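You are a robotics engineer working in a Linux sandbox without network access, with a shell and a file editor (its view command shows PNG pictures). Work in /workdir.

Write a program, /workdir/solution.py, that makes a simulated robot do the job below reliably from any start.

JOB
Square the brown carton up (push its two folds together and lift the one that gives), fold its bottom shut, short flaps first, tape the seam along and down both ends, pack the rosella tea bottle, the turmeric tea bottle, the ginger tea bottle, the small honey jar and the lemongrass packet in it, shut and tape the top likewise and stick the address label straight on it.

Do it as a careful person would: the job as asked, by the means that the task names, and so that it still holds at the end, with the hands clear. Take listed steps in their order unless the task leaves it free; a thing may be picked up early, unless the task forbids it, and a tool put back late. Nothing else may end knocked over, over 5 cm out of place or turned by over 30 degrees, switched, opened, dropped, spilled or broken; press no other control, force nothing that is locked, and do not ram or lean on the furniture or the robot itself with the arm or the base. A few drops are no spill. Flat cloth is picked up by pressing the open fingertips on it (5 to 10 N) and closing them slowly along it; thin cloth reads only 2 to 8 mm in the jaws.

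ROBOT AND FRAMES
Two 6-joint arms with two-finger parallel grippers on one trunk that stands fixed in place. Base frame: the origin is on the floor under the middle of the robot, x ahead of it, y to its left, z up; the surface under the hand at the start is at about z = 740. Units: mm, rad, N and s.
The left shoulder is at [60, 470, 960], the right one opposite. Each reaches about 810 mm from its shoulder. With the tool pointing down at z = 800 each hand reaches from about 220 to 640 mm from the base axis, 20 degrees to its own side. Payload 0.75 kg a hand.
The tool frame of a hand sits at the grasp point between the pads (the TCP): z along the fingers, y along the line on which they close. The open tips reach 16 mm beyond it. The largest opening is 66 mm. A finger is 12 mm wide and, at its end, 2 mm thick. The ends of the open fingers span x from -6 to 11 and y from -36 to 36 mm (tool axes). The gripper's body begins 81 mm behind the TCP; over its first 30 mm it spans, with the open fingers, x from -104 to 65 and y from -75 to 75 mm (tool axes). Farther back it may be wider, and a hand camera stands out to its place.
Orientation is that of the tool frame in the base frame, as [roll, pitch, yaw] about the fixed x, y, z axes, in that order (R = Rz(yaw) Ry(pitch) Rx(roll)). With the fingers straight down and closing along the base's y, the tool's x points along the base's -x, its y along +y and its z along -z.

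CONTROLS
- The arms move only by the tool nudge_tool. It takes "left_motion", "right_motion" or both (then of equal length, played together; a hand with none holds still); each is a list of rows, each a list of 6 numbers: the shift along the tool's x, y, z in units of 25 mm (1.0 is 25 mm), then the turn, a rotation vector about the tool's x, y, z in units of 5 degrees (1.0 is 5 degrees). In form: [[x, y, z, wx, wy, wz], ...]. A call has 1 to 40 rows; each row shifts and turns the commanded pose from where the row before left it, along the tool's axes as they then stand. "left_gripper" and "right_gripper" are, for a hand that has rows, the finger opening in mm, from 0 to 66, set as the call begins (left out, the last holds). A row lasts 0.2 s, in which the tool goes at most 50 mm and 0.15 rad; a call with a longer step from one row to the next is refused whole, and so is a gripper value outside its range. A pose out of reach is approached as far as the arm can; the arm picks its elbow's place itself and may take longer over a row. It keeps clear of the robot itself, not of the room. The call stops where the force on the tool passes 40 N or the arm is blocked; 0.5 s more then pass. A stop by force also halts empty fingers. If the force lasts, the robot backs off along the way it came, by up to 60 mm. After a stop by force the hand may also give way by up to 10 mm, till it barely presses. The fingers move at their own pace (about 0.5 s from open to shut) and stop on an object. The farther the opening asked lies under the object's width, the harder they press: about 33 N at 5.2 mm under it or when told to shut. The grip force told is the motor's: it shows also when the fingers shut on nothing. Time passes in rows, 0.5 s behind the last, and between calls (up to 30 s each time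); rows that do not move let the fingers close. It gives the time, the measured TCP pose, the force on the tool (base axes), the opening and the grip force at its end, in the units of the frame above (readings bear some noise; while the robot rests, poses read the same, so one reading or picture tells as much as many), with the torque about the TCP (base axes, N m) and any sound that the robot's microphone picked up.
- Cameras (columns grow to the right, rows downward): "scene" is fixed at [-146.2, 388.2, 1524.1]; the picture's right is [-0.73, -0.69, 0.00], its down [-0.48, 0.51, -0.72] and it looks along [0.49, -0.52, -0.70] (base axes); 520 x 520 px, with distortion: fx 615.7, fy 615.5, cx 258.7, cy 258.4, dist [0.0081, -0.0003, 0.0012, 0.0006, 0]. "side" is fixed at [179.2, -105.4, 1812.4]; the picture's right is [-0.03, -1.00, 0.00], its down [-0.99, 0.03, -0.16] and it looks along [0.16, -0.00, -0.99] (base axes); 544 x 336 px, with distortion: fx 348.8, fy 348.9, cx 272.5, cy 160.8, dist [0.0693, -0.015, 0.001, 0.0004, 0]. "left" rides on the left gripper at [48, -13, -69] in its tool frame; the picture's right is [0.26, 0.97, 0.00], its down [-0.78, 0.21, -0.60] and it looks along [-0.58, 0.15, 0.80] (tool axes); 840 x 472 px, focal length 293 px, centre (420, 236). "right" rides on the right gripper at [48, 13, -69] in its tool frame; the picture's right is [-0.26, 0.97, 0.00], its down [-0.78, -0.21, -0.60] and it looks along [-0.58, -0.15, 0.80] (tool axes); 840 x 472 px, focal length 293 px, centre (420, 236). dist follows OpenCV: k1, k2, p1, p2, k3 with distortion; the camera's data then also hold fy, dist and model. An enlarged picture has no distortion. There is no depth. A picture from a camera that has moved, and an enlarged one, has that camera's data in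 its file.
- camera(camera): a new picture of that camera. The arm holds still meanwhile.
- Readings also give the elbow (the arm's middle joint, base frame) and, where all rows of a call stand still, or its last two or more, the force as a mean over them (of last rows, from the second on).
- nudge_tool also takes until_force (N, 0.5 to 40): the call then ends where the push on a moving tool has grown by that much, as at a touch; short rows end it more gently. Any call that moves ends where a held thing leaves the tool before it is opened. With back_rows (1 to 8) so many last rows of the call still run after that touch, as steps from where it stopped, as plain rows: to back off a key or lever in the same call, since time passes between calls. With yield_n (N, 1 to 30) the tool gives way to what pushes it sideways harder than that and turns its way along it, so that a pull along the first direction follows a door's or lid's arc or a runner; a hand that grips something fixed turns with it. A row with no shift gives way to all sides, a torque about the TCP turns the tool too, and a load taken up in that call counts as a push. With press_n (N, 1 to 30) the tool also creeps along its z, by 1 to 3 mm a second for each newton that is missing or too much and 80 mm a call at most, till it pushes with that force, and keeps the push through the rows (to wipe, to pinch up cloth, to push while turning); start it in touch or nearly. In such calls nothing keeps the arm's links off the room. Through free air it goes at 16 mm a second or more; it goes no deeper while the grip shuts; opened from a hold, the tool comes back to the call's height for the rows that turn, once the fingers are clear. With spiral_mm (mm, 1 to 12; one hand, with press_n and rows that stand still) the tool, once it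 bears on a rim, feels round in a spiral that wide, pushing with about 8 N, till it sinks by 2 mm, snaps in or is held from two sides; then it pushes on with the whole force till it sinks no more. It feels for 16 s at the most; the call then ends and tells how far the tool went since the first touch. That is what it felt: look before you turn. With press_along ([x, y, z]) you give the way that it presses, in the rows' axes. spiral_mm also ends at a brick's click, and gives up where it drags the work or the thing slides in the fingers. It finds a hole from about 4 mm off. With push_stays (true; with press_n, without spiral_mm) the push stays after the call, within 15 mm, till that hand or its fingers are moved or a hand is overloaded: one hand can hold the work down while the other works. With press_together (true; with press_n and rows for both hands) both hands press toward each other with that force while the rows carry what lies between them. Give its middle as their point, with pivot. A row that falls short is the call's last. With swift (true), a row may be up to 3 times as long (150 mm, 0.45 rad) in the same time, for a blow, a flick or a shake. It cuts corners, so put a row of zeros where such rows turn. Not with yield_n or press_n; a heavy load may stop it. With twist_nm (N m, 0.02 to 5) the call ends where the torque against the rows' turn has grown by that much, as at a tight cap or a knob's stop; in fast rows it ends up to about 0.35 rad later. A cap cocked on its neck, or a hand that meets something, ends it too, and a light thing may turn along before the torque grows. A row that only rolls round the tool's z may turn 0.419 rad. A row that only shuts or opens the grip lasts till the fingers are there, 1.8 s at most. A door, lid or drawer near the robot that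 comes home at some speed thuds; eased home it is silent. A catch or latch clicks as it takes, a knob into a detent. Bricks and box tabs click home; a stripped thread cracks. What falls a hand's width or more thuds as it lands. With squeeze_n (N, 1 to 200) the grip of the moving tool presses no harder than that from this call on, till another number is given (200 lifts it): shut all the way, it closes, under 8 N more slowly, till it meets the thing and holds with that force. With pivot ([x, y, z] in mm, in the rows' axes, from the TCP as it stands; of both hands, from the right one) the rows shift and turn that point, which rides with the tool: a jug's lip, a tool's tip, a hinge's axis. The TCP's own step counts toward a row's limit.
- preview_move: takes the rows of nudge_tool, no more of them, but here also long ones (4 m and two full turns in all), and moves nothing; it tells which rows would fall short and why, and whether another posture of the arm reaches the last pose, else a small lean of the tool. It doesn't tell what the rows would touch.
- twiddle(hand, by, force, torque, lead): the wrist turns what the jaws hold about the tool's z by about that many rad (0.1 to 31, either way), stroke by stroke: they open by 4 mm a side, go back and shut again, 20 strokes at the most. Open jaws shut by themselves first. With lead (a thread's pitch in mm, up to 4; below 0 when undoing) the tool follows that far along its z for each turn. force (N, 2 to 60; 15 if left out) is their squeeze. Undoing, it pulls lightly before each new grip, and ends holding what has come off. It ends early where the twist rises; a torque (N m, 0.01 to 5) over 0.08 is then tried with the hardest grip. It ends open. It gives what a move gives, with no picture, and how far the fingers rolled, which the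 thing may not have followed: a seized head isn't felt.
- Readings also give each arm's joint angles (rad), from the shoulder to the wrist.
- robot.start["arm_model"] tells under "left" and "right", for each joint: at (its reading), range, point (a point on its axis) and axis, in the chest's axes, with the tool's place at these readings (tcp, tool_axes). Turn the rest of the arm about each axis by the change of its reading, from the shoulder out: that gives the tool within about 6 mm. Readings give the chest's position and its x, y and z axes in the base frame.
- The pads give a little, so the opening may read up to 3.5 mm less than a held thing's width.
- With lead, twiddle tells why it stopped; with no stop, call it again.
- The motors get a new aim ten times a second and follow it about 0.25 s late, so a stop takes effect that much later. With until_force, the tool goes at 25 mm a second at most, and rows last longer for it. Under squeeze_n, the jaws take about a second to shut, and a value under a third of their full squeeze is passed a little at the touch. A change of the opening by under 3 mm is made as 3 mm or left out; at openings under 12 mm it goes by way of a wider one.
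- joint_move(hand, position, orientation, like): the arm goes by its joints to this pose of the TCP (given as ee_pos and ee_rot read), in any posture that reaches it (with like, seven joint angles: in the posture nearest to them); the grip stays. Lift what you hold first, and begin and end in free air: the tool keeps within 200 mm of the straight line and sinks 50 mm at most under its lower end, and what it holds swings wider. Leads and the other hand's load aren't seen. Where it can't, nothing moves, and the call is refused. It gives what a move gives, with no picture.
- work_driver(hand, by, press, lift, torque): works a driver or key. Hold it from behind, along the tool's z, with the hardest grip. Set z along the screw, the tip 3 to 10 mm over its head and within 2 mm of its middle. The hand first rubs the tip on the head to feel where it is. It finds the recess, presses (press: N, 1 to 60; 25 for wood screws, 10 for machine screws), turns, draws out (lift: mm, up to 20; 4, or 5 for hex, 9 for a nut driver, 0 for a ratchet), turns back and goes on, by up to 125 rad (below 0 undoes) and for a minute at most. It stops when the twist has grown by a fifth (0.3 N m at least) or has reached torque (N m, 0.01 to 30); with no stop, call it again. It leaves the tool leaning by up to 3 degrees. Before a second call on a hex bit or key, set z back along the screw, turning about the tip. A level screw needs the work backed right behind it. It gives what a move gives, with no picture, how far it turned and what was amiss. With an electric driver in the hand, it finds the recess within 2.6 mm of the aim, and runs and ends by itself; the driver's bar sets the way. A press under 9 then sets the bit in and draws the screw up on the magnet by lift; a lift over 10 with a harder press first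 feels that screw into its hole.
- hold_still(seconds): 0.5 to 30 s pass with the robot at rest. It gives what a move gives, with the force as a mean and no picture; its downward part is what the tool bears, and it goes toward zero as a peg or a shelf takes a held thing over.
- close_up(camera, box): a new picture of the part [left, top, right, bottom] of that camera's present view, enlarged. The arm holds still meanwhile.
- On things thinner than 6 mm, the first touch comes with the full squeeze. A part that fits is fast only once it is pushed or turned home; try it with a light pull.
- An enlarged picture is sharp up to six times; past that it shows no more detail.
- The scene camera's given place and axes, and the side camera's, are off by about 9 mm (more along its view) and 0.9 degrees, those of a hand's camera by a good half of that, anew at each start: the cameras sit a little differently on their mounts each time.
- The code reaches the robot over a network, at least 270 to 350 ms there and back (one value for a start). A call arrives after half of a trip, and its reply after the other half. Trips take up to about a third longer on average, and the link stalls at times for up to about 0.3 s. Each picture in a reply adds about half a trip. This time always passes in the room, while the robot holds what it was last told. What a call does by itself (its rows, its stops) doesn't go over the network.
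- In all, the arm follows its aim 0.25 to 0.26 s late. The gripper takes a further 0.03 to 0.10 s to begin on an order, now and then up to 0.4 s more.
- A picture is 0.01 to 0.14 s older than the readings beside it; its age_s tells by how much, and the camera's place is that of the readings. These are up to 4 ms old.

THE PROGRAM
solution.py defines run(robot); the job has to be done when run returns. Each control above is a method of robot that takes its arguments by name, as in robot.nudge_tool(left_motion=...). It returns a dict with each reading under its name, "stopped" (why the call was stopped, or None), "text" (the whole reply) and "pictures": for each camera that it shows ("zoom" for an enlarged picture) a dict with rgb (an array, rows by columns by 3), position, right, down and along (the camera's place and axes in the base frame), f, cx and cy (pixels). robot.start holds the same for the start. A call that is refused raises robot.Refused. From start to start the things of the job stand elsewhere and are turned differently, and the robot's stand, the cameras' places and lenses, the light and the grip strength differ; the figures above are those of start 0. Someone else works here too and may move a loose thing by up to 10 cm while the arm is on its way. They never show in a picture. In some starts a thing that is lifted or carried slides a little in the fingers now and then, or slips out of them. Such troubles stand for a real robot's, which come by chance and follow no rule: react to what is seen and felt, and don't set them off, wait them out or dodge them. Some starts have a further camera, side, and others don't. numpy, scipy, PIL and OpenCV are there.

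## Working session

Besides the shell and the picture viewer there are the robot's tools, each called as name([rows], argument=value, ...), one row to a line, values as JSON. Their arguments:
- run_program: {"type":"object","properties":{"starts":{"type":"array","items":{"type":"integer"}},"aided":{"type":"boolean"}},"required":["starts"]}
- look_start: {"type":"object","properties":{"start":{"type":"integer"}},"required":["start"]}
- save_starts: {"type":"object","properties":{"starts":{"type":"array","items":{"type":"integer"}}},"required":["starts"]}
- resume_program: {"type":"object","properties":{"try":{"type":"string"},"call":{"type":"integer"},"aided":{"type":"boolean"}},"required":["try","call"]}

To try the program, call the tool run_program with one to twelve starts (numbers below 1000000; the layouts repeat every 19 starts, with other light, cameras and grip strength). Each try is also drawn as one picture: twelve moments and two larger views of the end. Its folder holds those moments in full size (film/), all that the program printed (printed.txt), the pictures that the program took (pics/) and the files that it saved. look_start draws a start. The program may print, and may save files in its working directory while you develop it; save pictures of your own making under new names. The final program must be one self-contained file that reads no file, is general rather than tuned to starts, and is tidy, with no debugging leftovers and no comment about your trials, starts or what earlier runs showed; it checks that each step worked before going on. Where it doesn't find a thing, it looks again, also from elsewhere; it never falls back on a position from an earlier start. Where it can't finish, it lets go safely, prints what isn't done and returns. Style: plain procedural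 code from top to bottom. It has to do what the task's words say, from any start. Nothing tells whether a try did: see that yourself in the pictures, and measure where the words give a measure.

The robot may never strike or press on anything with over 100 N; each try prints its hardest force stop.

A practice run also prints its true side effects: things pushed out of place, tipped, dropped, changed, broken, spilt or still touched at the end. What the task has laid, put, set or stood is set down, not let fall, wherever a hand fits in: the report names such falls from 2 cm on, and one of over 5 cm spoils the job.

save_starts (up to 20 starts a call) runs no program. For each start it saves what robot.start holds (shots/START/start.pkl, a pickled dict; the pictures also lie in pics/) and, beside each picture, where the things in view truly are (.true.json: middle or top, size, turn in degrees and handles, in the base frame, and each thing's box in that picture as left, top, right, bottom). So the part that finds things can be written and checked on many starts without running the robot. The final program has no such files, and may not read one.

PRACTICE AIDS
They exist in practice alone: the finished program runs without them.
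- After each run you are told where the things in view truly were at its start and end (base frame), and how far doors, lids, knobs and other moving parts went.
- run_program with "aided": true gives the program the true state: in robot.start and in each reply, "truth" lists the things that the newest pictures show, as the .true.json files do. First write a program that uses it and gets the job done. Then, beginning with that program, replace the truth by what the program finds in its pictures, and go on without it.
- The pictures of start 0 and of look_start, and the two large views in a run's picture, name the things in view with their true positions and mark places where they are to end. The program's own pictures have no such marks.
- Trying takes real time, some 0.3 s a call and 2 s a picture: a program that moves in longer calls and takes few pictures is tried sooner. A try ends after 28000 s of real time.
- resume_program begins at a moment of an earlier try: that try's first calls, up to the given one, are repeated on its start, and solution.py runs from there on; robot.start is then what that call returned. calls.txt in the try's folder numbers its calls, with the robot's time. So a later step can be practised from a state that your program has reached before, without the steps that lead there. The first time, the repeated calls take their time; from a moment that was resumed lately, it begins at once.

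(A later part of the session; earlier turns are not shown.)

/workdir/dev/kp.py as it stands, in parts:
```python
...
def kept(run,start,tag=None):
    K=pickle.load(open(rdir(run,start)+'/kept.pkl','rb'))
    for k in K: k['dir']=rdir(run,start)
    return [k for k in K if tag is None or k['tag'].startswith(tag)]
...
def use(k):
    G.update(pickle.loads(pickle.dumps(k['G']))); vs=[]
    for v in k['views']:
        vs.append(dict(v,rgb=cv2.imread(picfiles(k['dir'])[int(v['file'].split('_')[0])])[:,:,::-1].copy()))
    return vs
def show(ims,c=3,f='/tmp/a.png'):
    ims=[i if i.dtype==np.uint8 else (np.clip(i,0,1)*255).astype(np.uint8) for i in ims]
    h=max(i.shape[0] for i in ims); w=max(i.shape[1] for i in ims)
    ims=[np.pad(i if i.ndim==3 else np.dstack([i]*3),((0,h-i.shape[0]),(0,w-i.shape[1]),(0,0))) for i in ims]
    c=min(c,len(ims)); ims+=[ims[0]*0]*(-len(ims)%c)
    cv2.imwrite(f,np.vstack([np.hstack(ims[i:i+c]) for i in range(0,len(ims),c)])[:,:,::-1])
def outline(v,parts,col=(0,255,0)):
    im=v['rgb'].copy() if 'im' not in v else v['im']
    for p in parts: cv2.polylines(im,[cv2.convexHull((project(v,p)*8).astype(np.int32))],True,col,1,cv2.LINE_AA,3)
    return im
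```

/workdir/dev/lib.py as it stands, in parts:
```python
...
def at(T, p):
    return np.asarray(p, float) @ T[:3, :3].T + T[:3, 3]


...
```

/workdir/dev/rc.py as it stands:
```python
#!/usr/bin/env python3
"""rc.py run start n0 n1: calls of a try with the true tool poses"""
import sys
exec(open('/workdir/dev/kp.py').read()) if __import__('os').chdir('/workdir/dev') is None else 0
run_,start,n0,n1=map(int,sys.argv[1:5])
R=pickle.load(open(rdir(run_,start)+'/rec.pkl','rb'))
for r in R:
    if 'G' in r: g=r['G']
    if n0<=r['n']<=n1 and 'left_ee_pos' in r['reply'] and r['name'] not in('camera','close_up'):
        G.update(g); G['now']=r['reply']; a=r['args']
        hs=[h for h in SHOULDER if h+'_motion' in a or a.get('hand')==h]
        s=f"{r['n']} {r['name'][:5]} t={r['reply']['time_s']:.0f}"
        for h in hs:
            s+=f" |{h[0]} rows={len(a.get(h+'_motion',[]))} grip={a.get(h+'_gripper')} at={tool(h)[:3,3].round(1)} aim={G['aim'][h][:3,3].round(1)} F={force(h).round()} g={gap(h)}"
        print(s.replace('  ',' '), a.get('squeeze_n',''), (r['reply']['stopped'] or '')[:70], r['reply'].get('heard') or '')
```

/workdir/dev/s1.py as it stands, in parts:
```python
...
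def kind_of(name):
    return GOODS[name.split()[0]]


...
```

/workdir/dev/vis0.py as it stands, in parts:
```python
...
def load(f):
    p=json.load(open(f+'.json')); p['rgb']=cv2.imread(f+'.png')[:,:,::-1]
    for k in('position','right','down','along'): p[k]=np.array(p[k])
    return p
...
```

```bash
cd /workdir/dev; cat see.py; sed -n 1,170p find.py
```

```text
def tint(view):
    """Log brightness and two log colour ratios of each pixel, less those of the table's wood."""
    c = np.log(view["rgb"].astype(np.float32) + 4)
    return np.dstack([c[..., 1], c[..., 1] - c[..., 0], c[..., 2] - c[..., 1]]) - G["wood"].get(view["camera"], 0)


def sampled(view, image, points):
    """The image's values at a 2-D array of points; NaN outside of it."""
    uv = project(view, points).astype(np.float32)
    return cv2.remap(image, uv[..., 0], uv[..., 1], cv2.INTER_LINEAR, borderValue=(math.nan,) * 3)


def grid(xs, ys, z, mm):
    x, y = np.meshgrid(np.arange(*xs, mm), np.arange(*ys, mm), indexing="ij")
    return np.dstack([x, y, np.full(x.shape, float(z))])


def learn_wood(views):
    points, found = grid((280, 700), (-500, 330), TABLE, 10), {}
    for view in views:
        c = sampled(view, tint(view), points)
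        found.setdefault(view["camera"], []).append(c[c[..., 0] > 4.3])
    G["wood"] = {camera: np.median(np.vstack(c), 0) for camera, c in found.items()}


def ramp(value, none, full):
    return np.clip((value - none) / (full - none), 0, 1)


COLOURS = {
    "wood": lambda l, a, b: ramp(np.hypot(a + 0.02, b), 0.16, 0.08) * ramp(l, -0.8, -0.6),
    "shade": lambda l, a, b: ramp(l, 0.1, -0.7),
    "white": lambda l, a, b: ramp(l, -0.1, 0.15) * ramp(b, 0.12, 0.22) * ramp(a, 0.36, 0.28),
    "gold": lambda l, a, b: ramp(b, -0.15, -0.4) * ramp(a, -0.4, -0.25) * ramp(a, 0.25, 0.15),
    "green": lambda l, a, b: ramp(a - 0.5 * np.maximum(b, 0), 0.1, 0.25) * ramp(b, 0.4, 0.3),
    "blue": lambda l, a, b: ramp(b, 0.42, 0.55) * ramp(a, 0.25, 0.35),
}


def is_robot(c):
    return (c[..., 0] < -0.55) & (np.hypot(c[..., 1] - 0.15, c[..., 2] - 0.35) < 0.25)


def chart(views, colour, points):
    """How much the points of a level plane show that colour, over all views in which no arm hides them."""
    total, weights = 0, 1e-4
    for view in views:
        c = sampled(view, tint(view), points)
        ray = view["T"][:3, 3] - points
        weight = np.isfinite(c[..., 0]) * np.where(is_robot(c), 0.1, 1) * ray[..., 2] ** 2 / (ray ** 2).sum(-1)
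        total, weights = total + weight * COLOURS[colour](*np.nan_to_num(c).transpose(2, 0, 1)), weights + weight
    return (total / weights).astype(np.float32)


def beyond(u, v, centre, half, radius=0):
    """How far points lie outside of a rectangle with rounded corners; below 0 inside."""
    du, dv = np.abs(u - centre[0]) - half[0], np.abs(v - centre[1]) - half[1]
    return np.hypot(np.maximum(du, 0), np.maximum(dv, 0)) + np.minimum(np.maximum(du, dv), 0) - radius


def places(values, points, shapes, yaws=(0,), number=1, allowed=True):
    """The best places (score, frame) for shapes that are high in a chart and low round it."""
    mm = points[1, 0, 0] - points[0, 0, 0]
    n = int(max(math.hypot(*np.abs(c) + h) + r + 12 for c, h, r in shapes) / mm)
    x, y = np.mgrid[-n:n + 1, -n:n + 1] * mm
    scores = []
    for yaw in yaws:
        u, v = x * math.cos(yaw) + y * math.sin(yaw), y * math.cos(yaw) - x * math.sin(yaw)
        kernel = 0
        for shape in shapes:
            d = beyond(u, v, *shape)
            inner, outer = (d < 0) & (d > -25), (d > 2) & (d < 12)
            kernel = kernel + (inner / inner.sum() - outer / outer.sum()) / len(shapes)
        scores.append(cv2.filter2D(values, -1, kernel, borderType=cv2.BORDER_REPLICATE))
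    score, turn, found = np.max(scores, 0) * allowed, np.argmax(scores, 0), []
    for _ in range(number):
        i = np.unravel_index(score.argmax(), score.shape)
        found.append((float(score[i]), pose([*points[i][:2], TABLE], Rz(yaws[turn[i]]))))
        score[np.linalg.norm(points - points[i], axis=-1) < 32] = 0
    return found


def block(xs, ys, zs):
    return np.array([[x, y, z] for x in xs for y in ys for z in zs], float)


def drum(centre, radius, zs):
    a = np.arange(24) * math.pi / 12
    return np.vstack([np.c_[centre[0] + radius * np.cos(a), centre[1] + radius * np.sin(a), np.full(24, z)] for z in zs])


def nudged(T, x):
    """The frame shifted on the table and turned about the upright (degrees)."""
    return pose(T[:3, 3] + [x[0], x[1], 0], Rz(rad(x[2]) if len(x) > 2 else 0) @ T[:3, :3])


def hidden(eye, points, panels):
    """Which points lie behind one of the panels (rectangles given by their corners)."""
    out = np.zeros(len(points), bool)
    for a, b, c, _ in panels:
        normal = unit(np.cross(b - a, c - a))
        t = ((a - eye) @ normal) / ((points - eye) @ normal + 1e-9)
        hit = eye + t[:, None] * (points - eye) - a
        u, v = hit @ (b - a) / ((b - a) @ (b - a)), hit @ (c - a) / ((c - a) @ (c - a))
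        out |= (t > 0) & ((1 - t) * np.linalg.norm(points - eye, axis=1) > 8) & (np.abs(u - 0.5) < 0.52) & (np.abs(v - 0.5) < 0.52)
    return out


def profiles(view, image, model, x, reach, panels):
    """Edge strength across the outlines of a model's convex parts, and how its numbers shift them (mm)."""
    eye, first, spots = view["T"][:3, 3], 0, []
    for part in model(x):
        d = (part - eye) @ axes(part.mean(0) - eye, (1, 0.1, 0.01))
        hull = cv2.convexHull((d[:, :2] / np.maximum(d[:, 2:], 1)).astype(np.float32), returnPoints=False)[:, 0]
        for a, b in zip(hull, np.roll(hull, -1)):
            n = math.ceil(np.linalg.norm(part[a] - part[b]) / 8)
            spots += [(first + a, first + b, (k + 0.5) / n) for k in range(n)]
        first += len(part)
    a, b, t = np.array(spots).T
    ends = [(c[a.astype(int)], c[b.astype(int)]) for c in (np.vstack(model(x + d)) for d in [0, *np.eye(len(x)) * 0.1])]
    P, *moved = [A + (B - A) * t[:, None] for A, B in ends]
    along = ends[0][1] - ends[0][0]
    along /= np.linalg.norm(along, axis=1, keepdims=True)
    across = np.cross(along, P - eye)
    across /= np.linalg.norm(across, axis=1, keepdims=True)
    lines = P[:, None] + across[:, None] * np.arange(-reach - 2, reach + 2.1, 0.5)[:, None]
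    c = np.mean([sampled(view, image, lines + along[:, None] * s) for s in np.linspace(-3, 3, 7)], 0)
    c = cv2.GaussianBlur(c, (5, 1), 1)
    strength = np.linalg.norm(c[:, 6:-2] - c[:, 2:-6], axis=-1)
    seen = np.isfinite(strength[:, 2 * reach]) & ~hidden(eye, P, panels)
    shifts = np.array([((M - P) * across).sum(1) / 0.1 for M in moved]).T
    return np.nan_to_num(strength / (strength + 0.12))[seen], shifts[seen]


def fit(views, model, spans, panels=None, dark=False):
    """The numbers, within their spans, that lay a model's outlines on the views' edges, and how well (0 to 1)."""
    x, spans, score = np.zeros(len(spans)), np.array(spans, float), 0
    steps = np.stack(np.meshgrid(*[np.linspace(-1, 1, (41, 21, 13, 7, 5)[len(x) - 1])] * len(x)), -1).reshape(-1, len(x))
    images = [tint(view) for view in views]
    for image in [] if dark else images:
        robot = cv2.erode(is_robot(image).astype(np.uint8), np.ones((5, 5), np.uint8))
        image[cv2.dilate(robot, np.ones((11, 11), np.uint8)) > 0] = math.nan
    for share in (1, 0.4, 0.15, 0.06):
        reach = int(4 + 2.5 * share * spans.max())
        found = [profiles(view, image, model, x, reach, panels(x) if panels else []) for view, image in zip(views, images)]
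        strength, shifts = np.vstack([f[0] for f in found]), np.vstack([f[1] for f in found])
        if len(strength) < 10:
            return x, 0
        blur = max(0.3, share * np.abs(shifts * spans).mean(0).max() * (steps[1] - steps[0]).max())
        index = np.clip(np.rint(2 * (shifts @ (steps * spans * share).T + reach)).astype(int), 0, 4 * reach)
        scores = np.take_along_axis(cv2.GaussianBlur(strength, (6 * int(blur) + 3, 1), blur), index, 1).mean(0)
        x, score = x + steps[scores.argmax()] * spans * share, scores.max()
    return x, score


def sharpest(views, point, number=20):
    """The views that show a point largest."""
    sizes = [view["K"][0, 0] / at(inv(view["T"]), point)[2] for view in views]
    shown = [np.all(np.abs(project(view, point)[::-1] / view["size"] - 0.5) < 0.48) for view in views]
    return [views[i] for i in np.argsort(sizes)[::-1] if shown[i] and sizes[i] > 0][:number]


def refined(views, T, parts, spans, **options):
    views = sharpest(views, at(T, np.vstack(parts).mean(0)))
    if not views:
        return T, 0
    x, score = fit(views, lambda x: [at(nudged(T, x), part) for part in parts], spans, **options)
    return nudged(T, x), score


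GOODS = {
    "jar": {"colour": "gold", "half": (0, 0), "radius": 25, "height": 64, "width": 48,
            "top": drum((0, 0), 23, (53, 63)), "body": [drum((0, 0), 25, (1, 46))]},
    "packet": {"colour": "green", "half": (40, 22.5), "radius": 0, "height": 60, "width": 45,
               "top": block((-40, 40), (-22.5, 22.5), (0, 60)), "body": []},
    "bottle": {"colour": "white", "half": (0, 0), "radius": 20, "height": 111, "width": 30,
               "top": drum((0, 0), 15.2, (95, 110.5)), "body": [drum((0, 0), 19.5, (1, 78))]},
}
SLOTS = [block(xs, (-41.2, -36.8), (11.5,)) for xs in ((67, 139), (-139, -67))]
GUN = [drum((36, 8.5), 54, (-23, 24.5)), drum((36, 8.5), 36, (26, 26.5)), drum((141.5, -50.5), 12, (-26, 26)), block((-153, -24), (-28, -6), (-14, 14))]
LABEL = block((-57, 57), (-38, 38), (0,))
WHOLE = ((150, 800), (-780, 480))


def heading_of(T):
    return math.atan2(T[1, 0], T[0, 0])


def wrapped(angle, period=2 * math.pi):
    return (angle + period / 2) % period - period / 2


def find_table(views):
    """The table's near and left edges and the foot of the board behind it."""
    points = grid(*WHOLE, TABLE, 5)
    wood = cv2.medianBlur((chart(views, "wood", points) > 0.4).astype(np.uint8), 7) > 0
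    xs, ys = points[:, 0, 0], points[0, :, 1]
    near = np.median(xs[wood[:, (ys > -450) & (ys < 300)].argmax(0)])
    left = np.median(ys[::-1][wood[(xs > near) & (xs < 650), ::-1].argmax(1)])
    behind = ~wood[xs > 520][:, (ys > -330) & (ys < -110)]
    behind[-1] = True
    far = np.percentile(xs[xs > 520][behind.argmax(0)], 30)
    G["table"] = {"near": near, "left": left, "far": far}
    furnish(near, far)


def on_table(points, margin=0):
    x, y, edge = points[..., 0], points[..., 1], G["table"]
    return (x > edge["near"] + margin) & (y < edge["left"] - margin) & ((x < edge["far"] - margin) | (y > 120))


def find_flat(views):
    """The flat carton's frame: under the middle of its lowest wall, x away from the robot, y toward the left fold."""
    points = grid(*WHOLE, TABLE + 10, 2.5)
    shade = chart(views, "shade", points)
    shade[~on_table(points, 5)] = np.median(shade)
    shapes, found = [((0, -75), (140, 185), 0), ((103, -40), (36, 2), 1), ((-103, -40), (36, 2), 1)], []
    for _, rough in places(np.minimum(shade, 0.45), points, shapes[:1], np.radians(np.arange(-70, 71, 2)), 3):
        near = np.linalg.norm(points - rough[:3, 3], axis=-1) < 30
        _, F = places(shade, points, shapes, heading_of(rough) + np.radians(np.arange(-5, 5.1)), allowed=near)[0]
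        found.append(refined(views, F, SLOTS, (15, 8, 4)))
    F, edges = max(found, key=lambda f: f[1])
    note("flat", [round(f[1], 2) for f in found], show_frame(F))  #D
    if edges < 0.66:
        return None
    G["room"]["flat"] = [solid(F, (-141, 141), (-260, 110), (0, 12))]
    return F


def find_gun(views):
    """The lying gun's frame: at its middle, x from the handle to the nose."""
    points = grid(WHOLE[0], (-800, -150), TABLE + 50, 2.5)
    shapes = [((36, 8.5), (0, 0), 36), ((-88, -17), (64, 11), 0)]
    score, K = places(chart(views, "blue", points), points, shapes, np.radians(np.arange(0, 360, 2)))[0]
    K, edges = refined(views, shifted(K, [0, 0, 29]), GUN, (5, 5, 4), dark=True)
    note("gun", round(score, 2), round(edges, 2), show_frame(K))  #D
    if score < 0.45:
        return None
    G["room"]["gun"] = [solid(K, (36, 36), (8.5, 8.5), (-29, 0), 40), solid(K, (-6, 78), (-34, 51), (-29, 29)), solid(K, (-18, 90), (-8, 25), (-29, 29)),
                        solid(K, (20, 52), (-46, 63), (-29, 29)), solid(K, (60, 154), (-63, -15), (-29, 29)), solid(K, (-153, 0), (-29, -5), (-29, 16))]
    return K


def find_label(views):
    """The frame of the label on its feeder: at its middle, x from its free end into the feeder."""
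    points = grid(WHOLE[0], (-250, 480), TABLE + 75, 2.5)
    white = chart(views, "white", points) * on_table(points)
    score, L = places(white, points, [((0, 0), (57, 38), 0)], np.radians(np.arange(-80, 81, 2)))[0]
    L, edges = refined(views, shifted(L, [0, 0, 75]), [LABEL], (5, 5, 3), dark=True)
    note("label", round(score, 2), round(edges, 2), show_frame(L))  #D
    if score < 0.5:
        return None
    G["room"]["feeder"] = [solid(L, (-33, 85), (-60, 60), (-75, 0))]
    G["room"]["label"] = [solid(L, (-53, 0), (-35, 35), (-2, 0))]
    return L


def spots_of(views, kind, xs, ys, number, floor=TABLE):
    """The likeliest places (score, frame) of a kind of goods, by the colour of its top."""
    good = GOODS[kind]
    points = grid(xs, ys, floor + good["height"] - 5, 2)
    values = chart(views, good["colour"], points)
    if kind == "packet":
        return places(values, points, [((0, 0), good["half"], 0)], np.radians(np.arange(0, 180, 5)), number)
    return places(values, points, [((0, 0), (0, 0), good["top"][0, 0])], number=number)


def pinned(views, kind, T, span=4):
    return refined(views, T, [GOODS[kind]["top"]], (span, span, 6) if kind == "packet" else (span, span))[0]


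def stand_good(name, T):
    good = GOODS[name.split()[0]]
    (a, b), r = good["half"], good["radius"]
    G["goods"][name] = T
    G["room"][name] = [solid(T, (-a, a), (-b, b), (0, good["height"] - 0.65 * r), r)]


def find_goods(views):
    """The frames of the goods that are still to be packed, if all of them are seen."""
    taken, complete = [], True
    for kind in ("bottle", "jar", "packet"):
        names = [name for name in G["goods"] if name.startswith(kind)]
        spots = spots_of(views, kind, (G["table"]["near"] - 20, 720), (-330, G["table"]["left"] + 20), 8) if names else []
        note(kind, [round(s, 2) for s, T in spots[:len(names) + 2]])  #D
        for name in names:
            fair = [T for score, T in spots if score > 0.42 and on_table(T[:3, 3]) and all(np.linalg.norm(T[:3, 3] - p) > 34 for p in taken)
                    and distance(np.array([[*T[:2, 3], TABLE + 30, 0]]), G["room"].get("gun", []) + G["room"].get("feeder", []) + G["room"].get("inside", [])) > 8]
            complete = complete and bool(fair)
            if fair:
                taken.append(fair[0][:3, 3])
                stand_good(name, pinned(views, kind, fair[0]))
    return G["goods"] if complete else None


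def panels_of(B, shear, flaps, depth):
    """The four walls and four upper flaps (+x, -x, +y, -y; degrees inward) of the carton whose rim has the frame B."""
    walls, leaves = [], []
    for ends, angle, drop in zip((((1, -1), (1, 1)), ((-1, 1), (-1, -1)), ((1, 1), (-1, 1)), ((-1, -1), (1, -1))), np.radians(flaps), (0, 0, 3.5, 3.5)):
        a, b = (np.array([78.5 * sx * math.cos(rad(shear)), 113.5 * sy + 78.5 * sx * math.sin(rad(shear)), -drop]) for sx, sy in ends)
        walls.append(at(B, [a, b, a - Z * (depth - drop), b - Z * (depth - drop)]))
        along = unit(b - a)
        inward = np.cross(Z, along)
        lift = (inward * (1 - math.cos(angle)) + Z * math.sin(angle)) * 1.75
        a, b, leaf = a + 4 * along + lift, b - 4 * along + lift, 75 * (Z * math.cos(angle) + inward * math.sin(angle))
        leaves.append(at(B, [a, b, a + leaf, b + leaf]))
    return walls + leaves


def place_carton(**state):
    carton = G.setdefault("carton", {})
    carton.update(state)
    G["room"]["carton"] = []
    for a, b, c, _ in panels_of(**carton):
        frame = pose(a, axes(np.cross(b - a, c - a), b - a))
        G["room"]["carton"].append(solid(frame, (0, np.linalg.norm(b - a)), (0, np.linalg.norm(c - a)), (0, 0), 2))
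    G["room"]["inside"] = [solid(carton["B"], (-78, 78), (-113, 113), (-carton["depth"], -60))]


def fit_carton(views, span, flap_span):
    """Refine the carton's place, shear and flaps; returns how well its edges agree with the views."""
    B, shear, flaps, depth = (G["carton"][key] for key in ("B", "shear", "flaps", "depth"))
    flaps = np.array(flaps, float)

    def body(x):
        return panels_of(nudged(B, x), shear + x[3], flaps, depth)

    x, score = fit(views, lambda x: body(x)[:8 if flap_span == 0 else 4], (span, span, span / 2.5, 4), body)
    B, shear = nudged(B, x), shear + x[3]
    for i in range(4 if flap_span else 0):
        def leaves(x):
            return panels_of(B, shear, flaps + np.eye(4)[i] * x[0], depth)

        turn, edges = fit(views, lambda x: [leaves(x)[4 + i]], (flap_span,), leaves)
        flaps[i] += turn[0] if edges > 0.35 else 0
    x, score = fit(views, body, (4, 4, 2, 2), body)
    place_carton(B=nudged(B, x), shear=shear + x[3], flaps=flaps)
    return score
```

```bash
cd /workdir/dev; cat kp.py; cat dbg.py | cut -c1-200; cat tail.py; cat mkres.py
```

```text
"""load the program's modules and the kept views of a try"""
import sys,pickle,glob,os,time
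_M='lib cam cal see room find'.split()+[os.path.basename(f)[:-3] for f in sorted(glob.glob('/workdir/dev/s[0-9].py'))]
for _f in _M: exec(compile(open(f'/workdir/dev/{_f}.py').read(),_f,'exec'))
np.set_printoptions(precision=2,suppress=True,linewidth=200)
def note(*a): print(*[round(float(x),2) if isinstance(x,(float,np.floating)) else x for x in a])
keep=st=cs=audit_goods=audit_carton=lambda *a,**k:0
def show_frame(T): return f"({T[0,3]:.1f},{T[1,3]:.1f},{deg(math.atan2(-T[0,1],T[1,1])):.1f})"
def rdir(run,start): return glob.glob(f'/workdir/runs/{run:03d}_start{start}')[0]
def kept(run,start,tag=None):
    K=pickle.load(open(rdir(run,start)+'/kept.pkl','rb'))
    for k in K: k['dir']=rdir(run,start)
    return [k for k in K if tag is None or k['tag'].startswith(tag)]
import functools
@functools.lru_cache(None)
def picfiles(d):
    ns=[r['n'] for r in pickle.load(open(d+'/rec.pkl','rb')) if r['name'] in('camera','close_up')]
    fs=sorted(glob.glob(d+'/pics/*.png'),key=lambda f:int(os.path.basename(f).split('_')[0]))
    return dict(zip(ns[::-1],fs[::-1]))
def use(k):
    G.update(pickle.loads(pickle.dumps(k['G']))); vs=[]
    for v in k['views']:
        vs.append(dict(v,rgb=cv2.imread(picfiles(k['dir'])[int(v['file'].split('_')[0])])[:,:,::-1].copy()))
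    return vs
def show(ims,c=3,f='/tmp/a.png'):
    ims=[i if i.dtype==np.uint8 else (np.clip(i,0,1)*255).astype(np.uint8) for i in ims]
    h=max(i.shape[0] for i in ims); w=max(i.shape[1] for i in ims)
    ims=[np.pad(i if i.ndim==3 else np.dstack([i]*3),((0,h-i.shape[0]),(0,w-i.shape[1]),(0,0))) for i in ims]
    c=min(c,len(ims)); ims+=[ims[0]*0]*(-len(ims)%c)
    cv2.imwrite(f,np.vstack([np.hstack(ims[i:i+c]) for i in range(0,len(ims),c)])[:,:,::-1])
def outline(v,parts,col=(0,255,0)):
    im=v['rgb'].copy() if 'im' not in v else v['im']
    for p in parts: cv2.polylines(im,[cv2.convexHull((project(v,p)*8).astype(np.int32))],True,col,1,cv2.LINE_AA,3)
    return im


import time, pickle, json, builtins, copy
_log = open("log.txt", "w")
np.set_printoptions(precision=1, suppress=True, linewidth=220)
def note(*a):
    builtins.print(*[round(float(x), 2) if isinstance(x, (float, np.floating)) else x for x in a], file=_log, flush=True)
def show_frame(T): return f"({T[0,3]:.0f},{T[1,3]:.0f},{deg(math.atan2(-T[0,1],T[1,1])):.0f})"
REC, KEPT, TRUTH = [], [], {}
G["n"] = 0
def state():
    return copy.deepcopy({k: ({c: {a: b for a, b in w.items() if a not in ("rgb", "truth")} for c, w in v.items()} if k == "fixed" else v) for k, v in G.items() if k not in ("robot", "now", "last")})
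_call = call
def call(name, **args):
    if REC and name not in ("camera", "close_up") or REC and REC[-1]["name"] not in ("camera", "close_up"): REC[-1]["G"] = state()
    r = _call(name, **args)
    G["n"] += 1
    REC.append({"name": name, "args": args, "n": G["n"], "reply": {k: v for k, v in r.items() if k not in ("pictures", "text")}})
    for t in r.get("truth", []): TRUTH[t["name"]] = dict(t, n=G["n"])
    return r
_picture = picture
def picture(camera, box=None):
    v = _picture(camera, box); v["file"] = f"{G['n']:03d}_{'zoom' if box else camera}"; return v
def truth(name=None, age=0):
    F, d = G.get("frame", np.eye(4)), {}
    for n, t in TRUTH.items():
        if t["n"] < G["n"] - age: continue
        d[n] = t = dict(t)
        for k in ("centre", "top"):
            if t.get(k) is not None and np.ndim(t[k]) == 1: t[k] = at(F, t[k]).round(1)
        if t.get("yaw") is not None: t["yaw"] = round(t["yaw"] + deg(math.atan2(F[1, 0], F[0, 0])), 1)
    return d if name is None else d.get(name) or next((t for n, t in d.items() if n.endswith(name)), None)
def keep(tag, views):
    KEPT.append({"tag": tag, "n": G["n"], "views": [{k: v for k, v in w.items() if k != "rgb"} for w in views], "G": state(), "truth": truth(age=6)})
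def st(tag="", hands=("left", "right")):
    s = f"{tag} #{G['n']} t={G['now']['time_s']:.0f}"
    for h in hands:
        T = tool(h); s += f" |{h[0]} {T[:3,3].round().astype(int)} e={(T[:3,3]-G['aim'][h][:3,3]).round().astype(int)} F={force(h).round().astype(int)} g={gap(h):.1f}"
    if G["now"].get("heard"): s += f" <{G['now']['heard']}>"
    note(s)
def cs(tag=""):
    d = truth(); s = "   " + tag; c = d.get("brown carton")
    if c: s += f" C={np.array(c['centre']).astype(int)} {c['yaw']:g}/{c['tilt']}"
    for n, t in sorted(d.items()):
        if t.get("now") and abs(t["now"]) > 2 and "back wall" not in n and "carton" in n:
            w = n.split()[2:]; s += " " + w[0][0] + w[1][0] + f"={t['now']:.0f}"
    note(s)
def _goods(age): return {n: t for n, t in truth(age=age).items() if n.endswith(("bottle", "jar", "packet"))}
def fit_frame():
    if not TRUTH: return
    mine = np.array([T[:2, 3] for T in G["goods"].values()] + [G["label"][:2, 3]])
    a = np.array([t["centre"][:2] for n, t in truth(age=99).items() if n.endswith(("bottle", "jar", "packet", "address label"))], float)
    b = mine[np.linalg.norm(mine - a[:, None], axis=2).argmin(1)]; A, B = a - a.mean(0), b - b.mean(0)
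    t = math.atan2((A[:, 0] * B[:, 1] - A[:, 1] * B[:, 0]).sum(), (A * B).sum()); G["frame"] = pose([*b.mean(0), 0], Rz(t)) @ pose([*-a.mean(0), 0])
    g = truth("tape gun", 99)
    note("frame", round(deg(t), 1), b.mean(0) - a.mean(0), "resid", np.linalg.norm(at(G["frame"], np.c_[a, 0 * a[:, 0]])[:, :2] - b, axis=1).max(), {k: int(v) for k, v in G["table"].items()}, "gun", g
    audit_carton("flat", 99)
def audit_goods(recent=False):
    mine = np.array([T[:2, 3] for T in G["goods"].values()]).reshape(-1, 2); out = []
    for n, t in _goods(6).items():
        d = np.linalg.norm(mine - t["centre"][:2], axis=1).min() if len(mine) else 99
        if d > 2.5 or t.get("tilt", 0) > 3:
            if "carton" in G and np.abs(at(inv(G["carton"]["B"]), t["centre"])[:2]).max() < 110 and abs(at(inv(G["carton"]["B"]), t["centre"])[0]) < 78: continue
            out.append(f"{n.split()[0]} {t['centre'].round()} tilt {t.get('tilt')} off {d:.0f}")
    if out: note("   GOODS OFF", *out)
def audit_carton(tag, age=6):
    d = truth(age=age); c = d.get("brown carton")
    if tag == "flat":
        if c: note("   flat off", G["flat"][:2, 3] - c["centre"][:2], round(deg(heading_of(G["flat"])) - c["yaw"] - 90, 1))
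        return
    k = G["carton"]; B = k["B"]; s = f"{tag} #{G['n']} {show_frame(B)} shear {k['shear']:.0f} flaps {np.round(k['flaps']).astype(int)}"
    if c:
        g = lambda n: (d.get("brown carton " + n) or {}).get("now")
        th = g("left wall") or g("right wall") or 90; side = 1 if k["depth"] > 200 else -1
        root = at(B, [-76.8 * side * math.cos(rad(k["shear"])), -76.8 * side * math.sin(rad(k["shear"])), -65.5])
        w = "bottom" if side > 0 else "top"
        s += f" | off {root - c['centre']} yaw {deg(wrapped(math.atan2(-B[0,1],B[1,1]) - rad(c['yaw'] + 90), math.pi)):.1f} th {th:.0f} {[g(n + ' ' + w + ' flap') for n in (('back', 'front') if side >
    note(s)
def true_gun(age):
    g = truth("tape gun", age)
    if not g: return None
    d = unit(g["centre"] - at(G.get("frame", np.eye(4)), g["handles"][0])); z = unit(np.cross(d, -tool("right")[:3, 1]))
    return pose(g["centre"], np.column_stack([d, np.cross(z, d), z]) @ Rz(-math.atan2(17, 103.4)))
def audit_gun(K):
    T = true_gun(4)
    if T is not None: note("     gun off: centre", at(inv(T), K[:3, 3]), "roller", at(inv(T) @ K, ROLLER) - ROLLER)
def audit_roller(station, push, heard):
    B = G["carton"]["B"]; s = f"roll #{G['n']} {np.round(station).astype(int)} {np.round(push, 1)} fk {at(inv(B) @ tool('right'), G['point']['right']).round().astype(int)} {heard if heard != 'None' el
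    if G.get("spy"):
        call("camera", camera="right"); T = true_gun(0); c = truth("brown carton")
        if T is not None: s += f" true {at(inv(B) @ T, ROLLER).round().astype(int)}"
        if c: s += f" C {at(inv(B), c['centre'])[:2].round().astype(int)}"
    note(s)
def spy():
    if G.get("spy"): call("camera", camera="side" if "side" in G["fixed"] else "scene")
    cs()
def _near(kind, p, age=4):
    ts = [t for n, t in _goods(age).items() if n.endswith(kind)]
    return min(ts, key=lambda t: np.linalg.norm(t["centre"] - p)) if ts else None
def audit_held(name, T0, T):
    c = [0, 0, kind_of(name)["height"] / 2]; t = _near(name.split()[0], at(T, c))
    if t: note("     held off: before", at(inv(T0), t["centre"]) - c, "after", at(inv(T), t["centre"]) - c, "tilt", t.get("tilt"), round(deg(math.acos(min(1, T0[2, 2]))), 1), round(deg(math.acos(min(1
def audit_packed(name, T):
    c = [0, 0, kind_of(name)["height"] / 2]; t = _near(name.split()[0], at(T, c), 6)
    if t: note("     true", at(inv(G["carton"]["B"]), t["centre"]), "tilt", t.get("tilt"))
def audit_label(L):
    t = truth("address label", 6)
    if t: note("     label", at(inv(L), t["centre"]), "yaw", round(deg(wrapped(rad(t["yaw"] + 90) - heading_of(L), math.pi)), 1), "tilt", t.get("tilt"))


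_run = run
def run(robot):
    for t in robot.start.get("truth", []): TRUTH[t["name"]] = dict(t, n=G["n"])
    try:
        _run(robot)
    except Exception:
        import traceback
        note("CRASH", [l.strip()[:150] for l in traceback.format_exc().splitlines() if not set(l) <= set(" ~^") and 'File' not in l][3:], G.get("why"))
    note("END", G["n"], round(G["now"]["time_s"]))
    if REC: REC[-1]["G"] = state()
    pickle.dump(REC, open("rec.pkl", "wb")); pickle.dump(KEPT, open("kept.pkl", "wb"))
#!/usr/bin/env python3
"""mkres.py run start call -> res.py holding the program's state after that call of that try"""
import sys,pickle,base64,glob,zlib
run,start,n=map(int,sys.argv[1:4])
d=glob.glob(f'/workdir/runs/{run:03d}_start{start}')[0]
R=pickle.load(open(d+'/rec.pkl','rb'))
total=len(open(d+'/calls.txt').read().strip().splitlines())
i=next(k for k,r in enumerate(R) if r['n']==n)
print(d,'calls',total,'last n',R[-1]['n'],R[i]['name'],'-> resume at call',n+total-R[-1]['n'])
assert 'G' in R[i], [r['n'] for r in R[max(0,i-5):i+6] if 'G' in r]
now=next((r['reply'] for r in R[i::-1] if 'left_ee_pos' in r['reply']),None)
tr={t['name']:dict(t,n=r['n']) for r in R[:i+1] for t in r['reply'].get('truth',[])}
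open('/workdir/dev/res.py','w').write(f'''
def begin(robot):
    import base64,zlib
    g,now,tr=pickle.loads(zlib.decompress(base64.b64decode({base64.b64encode(zlib.compress(pickle.dumps((R[i]['G'],now,tr))))!r})))
    G.update(g); G["robot"]=robot; G["last"]=robot.start; G["now"]=robot.start if "left_ee_pos" in robot.start else now
    TRUTH.update(tr); G["n"]={n+total-R[-1]['n']}
''')
```

```bash
cd /workdir/dev; cat > t13.py <<'E'
exec(open('kp.py').read())
ims=[]
for s,i in ((3,-2),(3,-1),(12,-1)):
    k=kept(71,s,'carton')[i]; vs=use(k); print(k['n'],[v['camera'] for v in vs])
    for v in vs[:2]: ims.append(cv2.resize(v['rgb'],None,fx=0.9,fy=0.9))
show(ims,2)
E
python3 t13.py
```

```text
699 ['right', 'right', 'scene', 'side']
792 ['right', 'right', 'scene', 'side']
976 ['right', 'right', 'scene', 'side']
```

View /tmp/a.png

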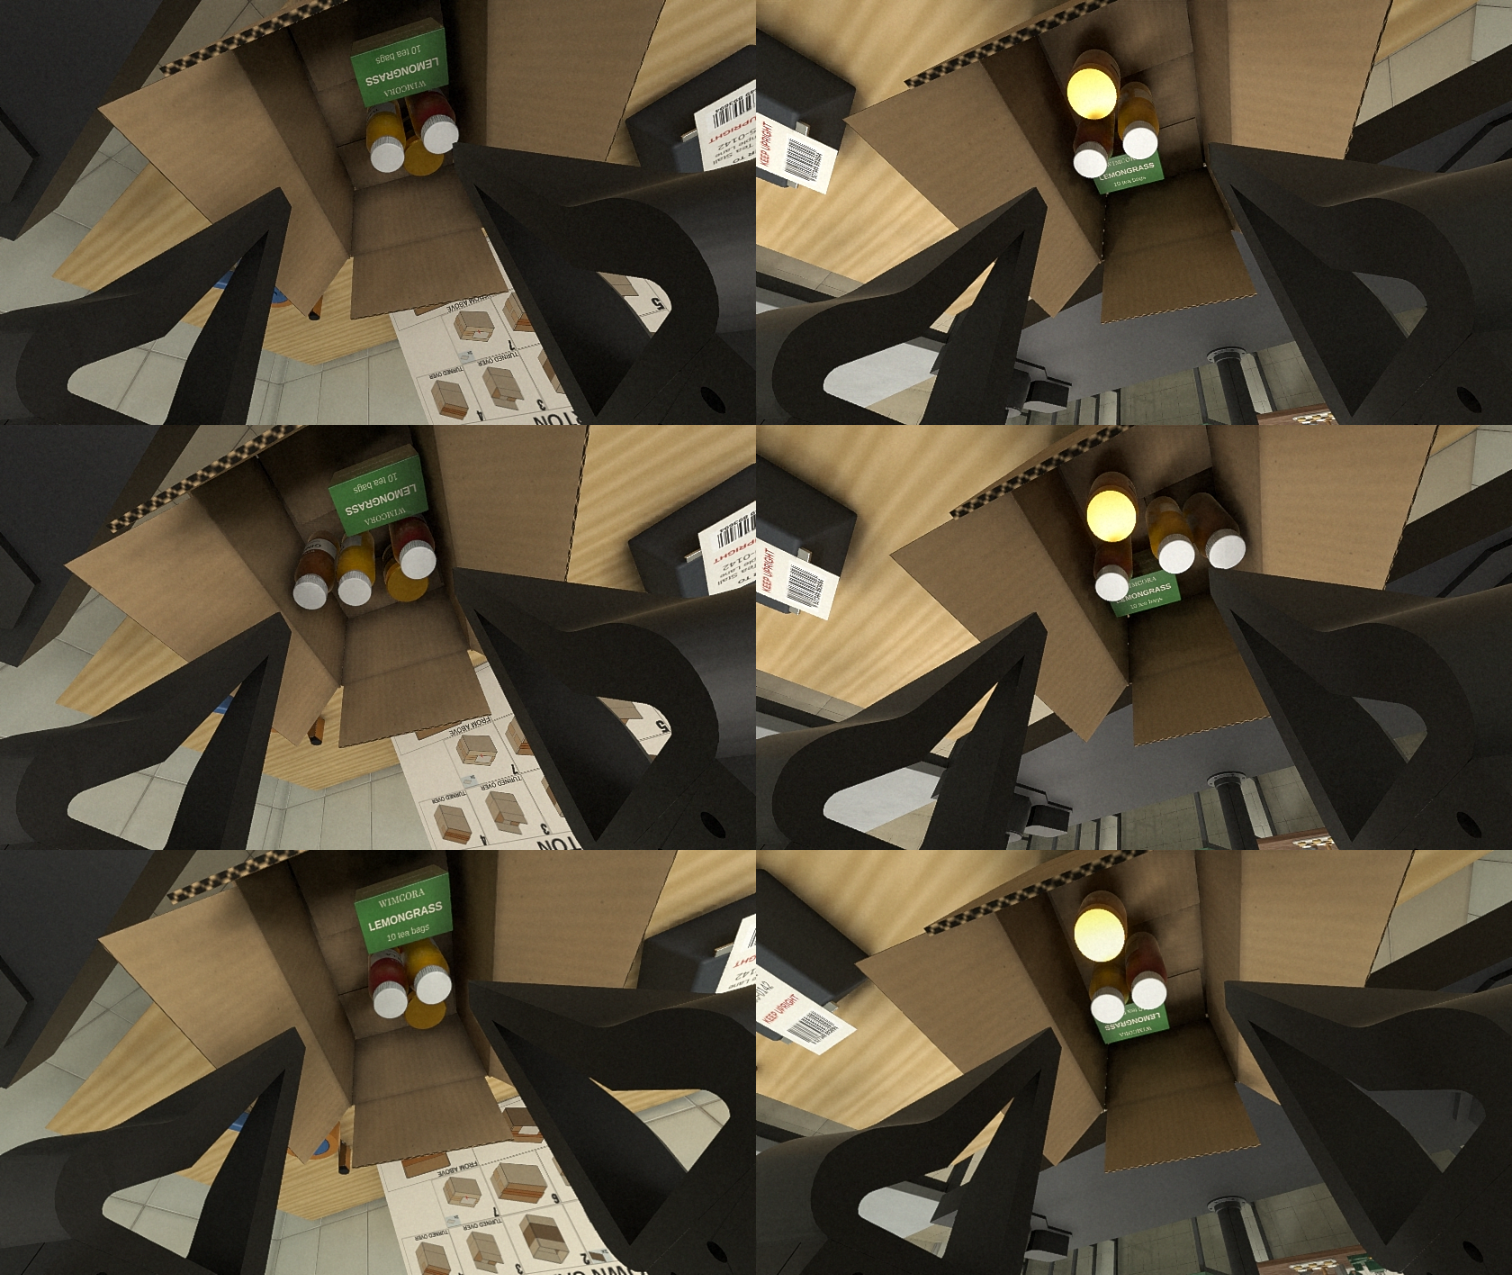

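```bash
cd /workdir/dev; ./rc.py 71 3 769 792 | cut -c1-170; cat > t14.py <<'E'
import pickle,sys,glob
run,start,a,b=map(int,sys.argv[1:5])
R=pickle.load(open(glob.glob(f'/workdir/runs/{run:03d}_start{start}')[0]+'/rec.pkl','rb'))
for r in R:
    if a<=r['n']<=b and r['reply'].get('truth'):
        s=''
        for t in r['reply']['truth']:
            if any(t['name'].endswith(w) for w in sys.argv[5:]): s+=f" {t['name'].split()[0]} {[round(x) for x in t['centre']]} y{t.get('yaw')} t{t.get('tilt')}"
        print(r['n'],r['name'],r['args'].get('camera',''),s)
E
python3 t14.py 71 3 755 792 carton bottle
```

```text
769 nudge t=1449 |r rows=7 grip=None at=[333.6 64.8 845.1] aim=[334.2 64.7 845. ] F=[1. 0. 3.] g=48.8   
770 nudge t=1452 |r rows=7 grip=0.0 at=[333.1 64. 842.2] aim=[334.2 64.7 845. ] F=[1. 2. 6.] g=31.4 22  
771 nudge t=1454 |r rows=7 grip=None at=[332.5 62.6 902.9] aim=[333.8 62.2 905. ] F=[ 0. 2. -5.] g=29.2   
772 nudge t=1463 |r rows=40 grip=None at=[ 323.3 -203.9 1070.3] aim=[ 322.8 -204.9 1071. ] F=[8. 8. 1.] g=29.2   
776 nudge t=1466 |r rows=2 grip=None at=[ 321.8 -211.6 1064.9] aim=[ 321.8 -211.8 1065. ] F=[8. 9. 2.] g=29.2   
777 nudge t=1470 |r rows=14 grip=None at=[ 321.2 -211.7 899.9] aim=[ 321.8 -211.8 900.5] F=[0. 1. 1.] g=28.9   
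778 nudge t=1471 |r rows=5 grip=None at=[ 321.3 -212.1 867.8] aim=[ 321.8 -211.8 867.5] F=[-0. 2. 2.] g=28.9   
779 nudge t=1473 |r rows=5 grip=None at=[ 321.5 -212.3 854.1] aim=[ 321.8 -211.8 854. ] F=[1. 1. 2.] g=28.9   
780 nudge t=1475 |r rows=5 grip=0.0 at=[ 321.8 -212.5 852.5] aim=[ 321.8 -211.8 854. ] F=[-0. -0. 1.] g=29.2 3  
781 nudge t=1477 |r rows=4 grip=33.9 at=[ 321.2 -213.7 852.3] aim=[ 321.8 -211.8 854. ] F=[-4. -4. 1.] g=34.0   
782 nudge t=1479 |r rows=4 grip=39.0 at=[ 321.2 -213.8 852.3] aim=[ 321.8 -211.8 854. ] F=[ 2. 2. -1.] g=39.2   
783 nudge t=1481 |r rows=6 grip=None at=[ 321. -213.1 894.9] aim=[ 321.8 -211.8 895.5] F=[ 0. 1. -4.] g=39.2   
784 nudge t=1484 |r rows=7 grip=None at=[ 322.2 -213.3 968.1] aim=[ 321.8 -211.8 969.3] F=[ 1. 0. -4.] g=39.2   
785 nudge t=1486 |r rows=4 grip=66.0 at=[ 322.1 -213.4 968.6] aim=[ 321.8 -211.8 969.3] F=[ 1. 1. -5.] g=65.9 200  
786 joint t=1488 |r rows=0 grip=None at=[ 295.2 -143.1 995. ] aim=[ 294.6 -142.4 994.5] F=[5. 8. 2.] g=65.9   
788 joint t=1490 |r rows=0 grip=None at=[ 349.7 -160.4 994.1] aim=[ 350.6 -160.3 994.8] F=[-6. -6. -3.] g=65.9   
789 joint t=1493 |r rows=0 grip=None at=[ 405.5 -188.4 994.5] aim=[ 405.5 -188.2 994.5] F=[-8. -6. -2.] g=65.9   
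755 joint_move   brown [323, -233, 807] y158.0 t90 rosella [367, -121, 799] y132.0 t0 turmeric [355, -168, 799] y-51.0 t1 ginger [334, 62, 796] y69.0 t0
756 joint_move   brown [323, -233, 807] y158.0 t90 rosella [367, -121, 799] y132.0 t0 turmeric [355, -168, 799] y-51.0 t1 ginger [334, 62, 796] y69.0 t0
757 close_up scene  brown [323, -233, 807] y158.0 t90 rosella [367, -121, 799] y132.0 t0 turmeric [355, -168, 799] y-51.0 t1 ginger [334, 62, 796] y69.0 t0
758 close_up side  brown [323, -233, 807] y158.0 t90 rosella [367, -121, 799] y132.0 t0 turmeric [355, -168, 799] y-51.0 t1 ginger [334, 62, 796] y69.0 t0
759 camera left  brown [323, -233, 807] y158.0 t90 rosella [367, -121, 799] y132.0 t0 turmeric [355, -168, 799] y-51.0 t1 ginger [334, 62, 796] y69.0 t0
760 camera right  brown [323, -233, 807] y158.0 t90 rosella [367, -121, 799] y132.0 t0 turmeric [355, -168, 799] y-51.0 t1 ginger [334, 62, 796] y69.0 t0
761 nudge_tool   brown [323, -233, 807] y158.0 t90 rosella [367, -121, 799] y132.0 t0 turmeric [355, -168, 799] y-51.0 t1 ginger [334, 62, 796] y69.0 t0
762 joint_move   brown [323, -233, 807] y158.0 t90 rosella [367, -121, 799] y132.0 t0 turmeric [355, -168, 799] y-51.0 t1 ginger [334, 62, 796] y69.0 t0
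763 joint_move   brown [323, -233, 807] y158.0 t90 rosella [367, -121, 799] y132.0 t0 turmeric [355, -168, 799] y-51.0 t1 ginger [334, 62, 796] y69.0 t0
764 joint_move   brown [323, -233, 807] y158.0 t90 rosella [367, -121, 799] y132.0 t0 turmeric [355, -168, 799] y-51.0 t1 ginger [334, 62, 796] y69.0 t0
765 nudge_tool   brown [323, -233, 807] y158.0 t90 rosella [367, -121, 799] y132.0 t0 turmeric [355, -168, 799] y-51.0 t1 ginger [334, 62, 796] y69.0 t0
766 nudge_tool   brown [323, -233, 807] y158.0 t90 rosella [367, -121, 799] y132.0 t0 turmeric [355, -168, 799] y-51.0 t1 ginger [334, 62, 796] y69.0 t0
767 nudge_tool   brown [323, -233, 807] y158.0 t90 rosella [367, -121, 799] y132.0 t0 turmeric [355, -168, 799] y-51.0 t1 ginger [334, 62, 796] y69.0 t0
768 camera right  brown [323, -233, 807] y158.0 t90 rosella [367, -121, 799] y132.0 t0 turmeric [355, -168, 799] y-51.0 t1 ginger [334, 62, 796] y69.0 t0
769 nudge_tool   brown [323, -233, 807] y158.0 t90 rosella [367, -121, 799] y132.0 t0 turmeric [355, -168, 799] y-51.0 t1 ginger [334, 62, 796] y69.0 t0
770 nudge_tool   brown [323, -233, 807] y158.0 t90 rosella [367, -121, 799] y132.0 t0 turmeric [355, -168, 799] y-51.0 t1 ginger [333, 64, 796] y70.0 t0
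771 nudge_tool   brown [323, -233, 807] y158.0 t90 rosella [367, -121, 799] y132.0 t0 turmeric [355, -168, 799] y-51.0 t1 ginger [333, 63, 854] y71.0 t0
772 nudge_tool   brown [323, -233, 807] y158.0 t90 rosella [367, -121, 799] y132.0 t0 turmeric [355, -168, 799] y-51.0 t1 ginger [322, -204, 1022] y-89.0 t0
773 close_up scene  brown [323, -233, 807] y158.0 t90 rosella [367, -121, 799] y132.0 t0 turmeric [355, -168, 799] y-51.0 t1 ginger [322, -204, 1022] y-89.0 t0
774 close_up side  brown [323, -233, 807] y158.0 t90 rosella [367, -121, 799] y132.0 t0 turmeric [355, -168, 799] y-51.0 t1 ginger [322, -204, 1022] y-89.0 t0
775 camera right  brown [323, -233, 807] y158.0 t90 rosella [367, -121, 799] y132.0 t0 turmeric [355, -168, 799] y-51.0 t1 ginger [322, -204, 1022] y-89.0 t0
776 nudge_tool   brown [323, -233, 807] y158.0 t90 rosella [367, -121, 799] y132.0 t0 turmeric [355, -168, 799] y-51.0 t1 ginger [320, -212, 1017] y-89.0 t0
777 nudge_tool   brown [319, -256, 807] y162.0 t90 rosella [357, -138, 799] y152.0 t0 turmeric [345, -199, 799] y-35.0 t0 ginger [317, -221, 853] y-89.0 t14
778 nudge_tool   brown [319, -256, 807] y162.0 t90 rosella [357, -138, 799] y152.0 t0 turmeric [347, -197, 800] y-35.0 t2 ginger [317, -221, 821] y-89.0 t13
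779 nudge_tool   brown [319, -256, 807] y162.0 t90 rosella [357, -138, 799] y152.0 t0 turmeric [348, -195, 800] y-35.0 t4 ginger [317, -221, 808] y-89.0 t13
780 nudge_tool   brown [319, -256, 807] y162.0 t90 rosella [357, -138, 799] y152.0 t0 turmeric [348, -195, 800] y-35.0 t5 ginger [317, -222, 806] y-89.0 t13
781 nudge_tool   brown [319, -256, 807] y162.0 t90 rosella [357, -138, 799] y152.0 t0 turmeric [346, -196, 800] y-34.0 t3 ginger [322, -234, 799] y-85.0 t1
782 nudge_tool   brown [319, -256, 807] y162.0 t90 rosella [357, -138, 799] y152.0 t0 turmeric [346, -196, 800] y-33.0 t3 ginger [322, -234, 799] y-85.0 t0
783 nudge_tool   brown [319, -256, 807] y162.0 t90 rosella [357, -138, 799] y152.0 t0 turmeric [345, -199, 799] y-34.0 t0 ginger [323, -234, 799] y-85.0 t0
784 nudge_tool   brown [319, -256, 807] y162.0 t90 rosella [357, -138, 799] y152.0 t0 turmeric [345, -199, 799] y-34.0 t0 ginger [323, -234, 799] y-85.0 t0
785 nudge_tool   brown [319, -256, 807] y162.0 t90 rosella [357, -138, 799] y152.0 t0 turmeric [345, -199, 799] y-34.0 t0 ginger [323, -234, 799] y-85.0 t0
786 joint_move   brown [319, -256, 807] y162.0 t90 rosella [357, -138, 799] y152.0 t0 turmeric [345, -199, 799] y-34.0 t0 ginger [323, -234, 799] y-85.0 t0
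787 camera right  brown [319, -256, 807] y162.0 t90 rosella [357, -138, 799] y152.0 t0 turmeric [345, -199, 799] y-34.0 t0 ginger [323, -234, 799] y-85.0 t0
788 joint_move   brown [319, -256, 807] y162.0 t90 rosella [357, -138, 799] y152.0 t0 turmeric [345, -199, 799] y-34.0 t0 ginger [323, -234, 799] y-85.0 t0
789 joint_move   brown [319, -256, 807] y162.0 t90 rosella [357, -138, 799] y152.0 t0 turmeric [345, -199, 799] y-34.0 t0 ginger [323, -234, 799] y-85.0 t0
790 camera right  brown [319, -256, 807] y162.0 t90 rosella [357, -138, 799] y152.0 t0 turmeric [345, -199, 799] y-34.0 t0 ginger [323, -234, 799] y-85.0 t0
791 close_up scene  brown [319, -256, 807] y162.0 t90 rosella [357, -138, 799] y152.0 t0 turmeric [345, -199, 799] y-34.0 t0 ginger [323, -234, 799] y-85.0 t0
792 close_up side  brown [319, -256, 807] y162.0 t90 rosella [357, -138, 799] y152.0 t0 turmeric [345, -199, 799] y-34.0 t0 ginger [323, -234, 799] y-85.0 t0
```

```bash
cd /workdir/dev; cat > t13.py <<'E'
exec(open('kp.py').read())
ims=[]
ks=kept(71,3,'held'); print([(k['tag'],k['n']) for k in ks])
for k in [ks[i] for i in (0,1,2,3,4,-1)]+kept(71,12,'held')[-3:]:
    vs=use(k); name=k['tag'][5:]; g=kind_of(name); T=k['T']
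    parts=[at(T,p) for p in [g['top'],*g['body']]]
    v=vs[-1]; im=outline(v,parts); ims.append(im[0:400,220:620])
    v=vs[0]; im=outline(v,parts); ims.append(cv2.resize(im,(400,400)))
show(ims,6,'/tmp/b.png'); im=cv2.imread('/tmp/b.png'); cv2.imwrite('/tmp/a.png',cv2.resize(im,None,fx=0.8,fy=0.8,interpolation=cv2.INTER_AREA))
E
python3 t13.py
```

```text
[('held bottle 1', 92), ('held jar', 496), ('held jar', 524), ('held packet', 556), ('held packet', 585), ('held bottle 1', 620), ('held bottle 2', 653), ('held bottle 2', 682), ('held bottle 3', 715), ('held bottle 3', 744), ('held bottle 3', 775)]
```

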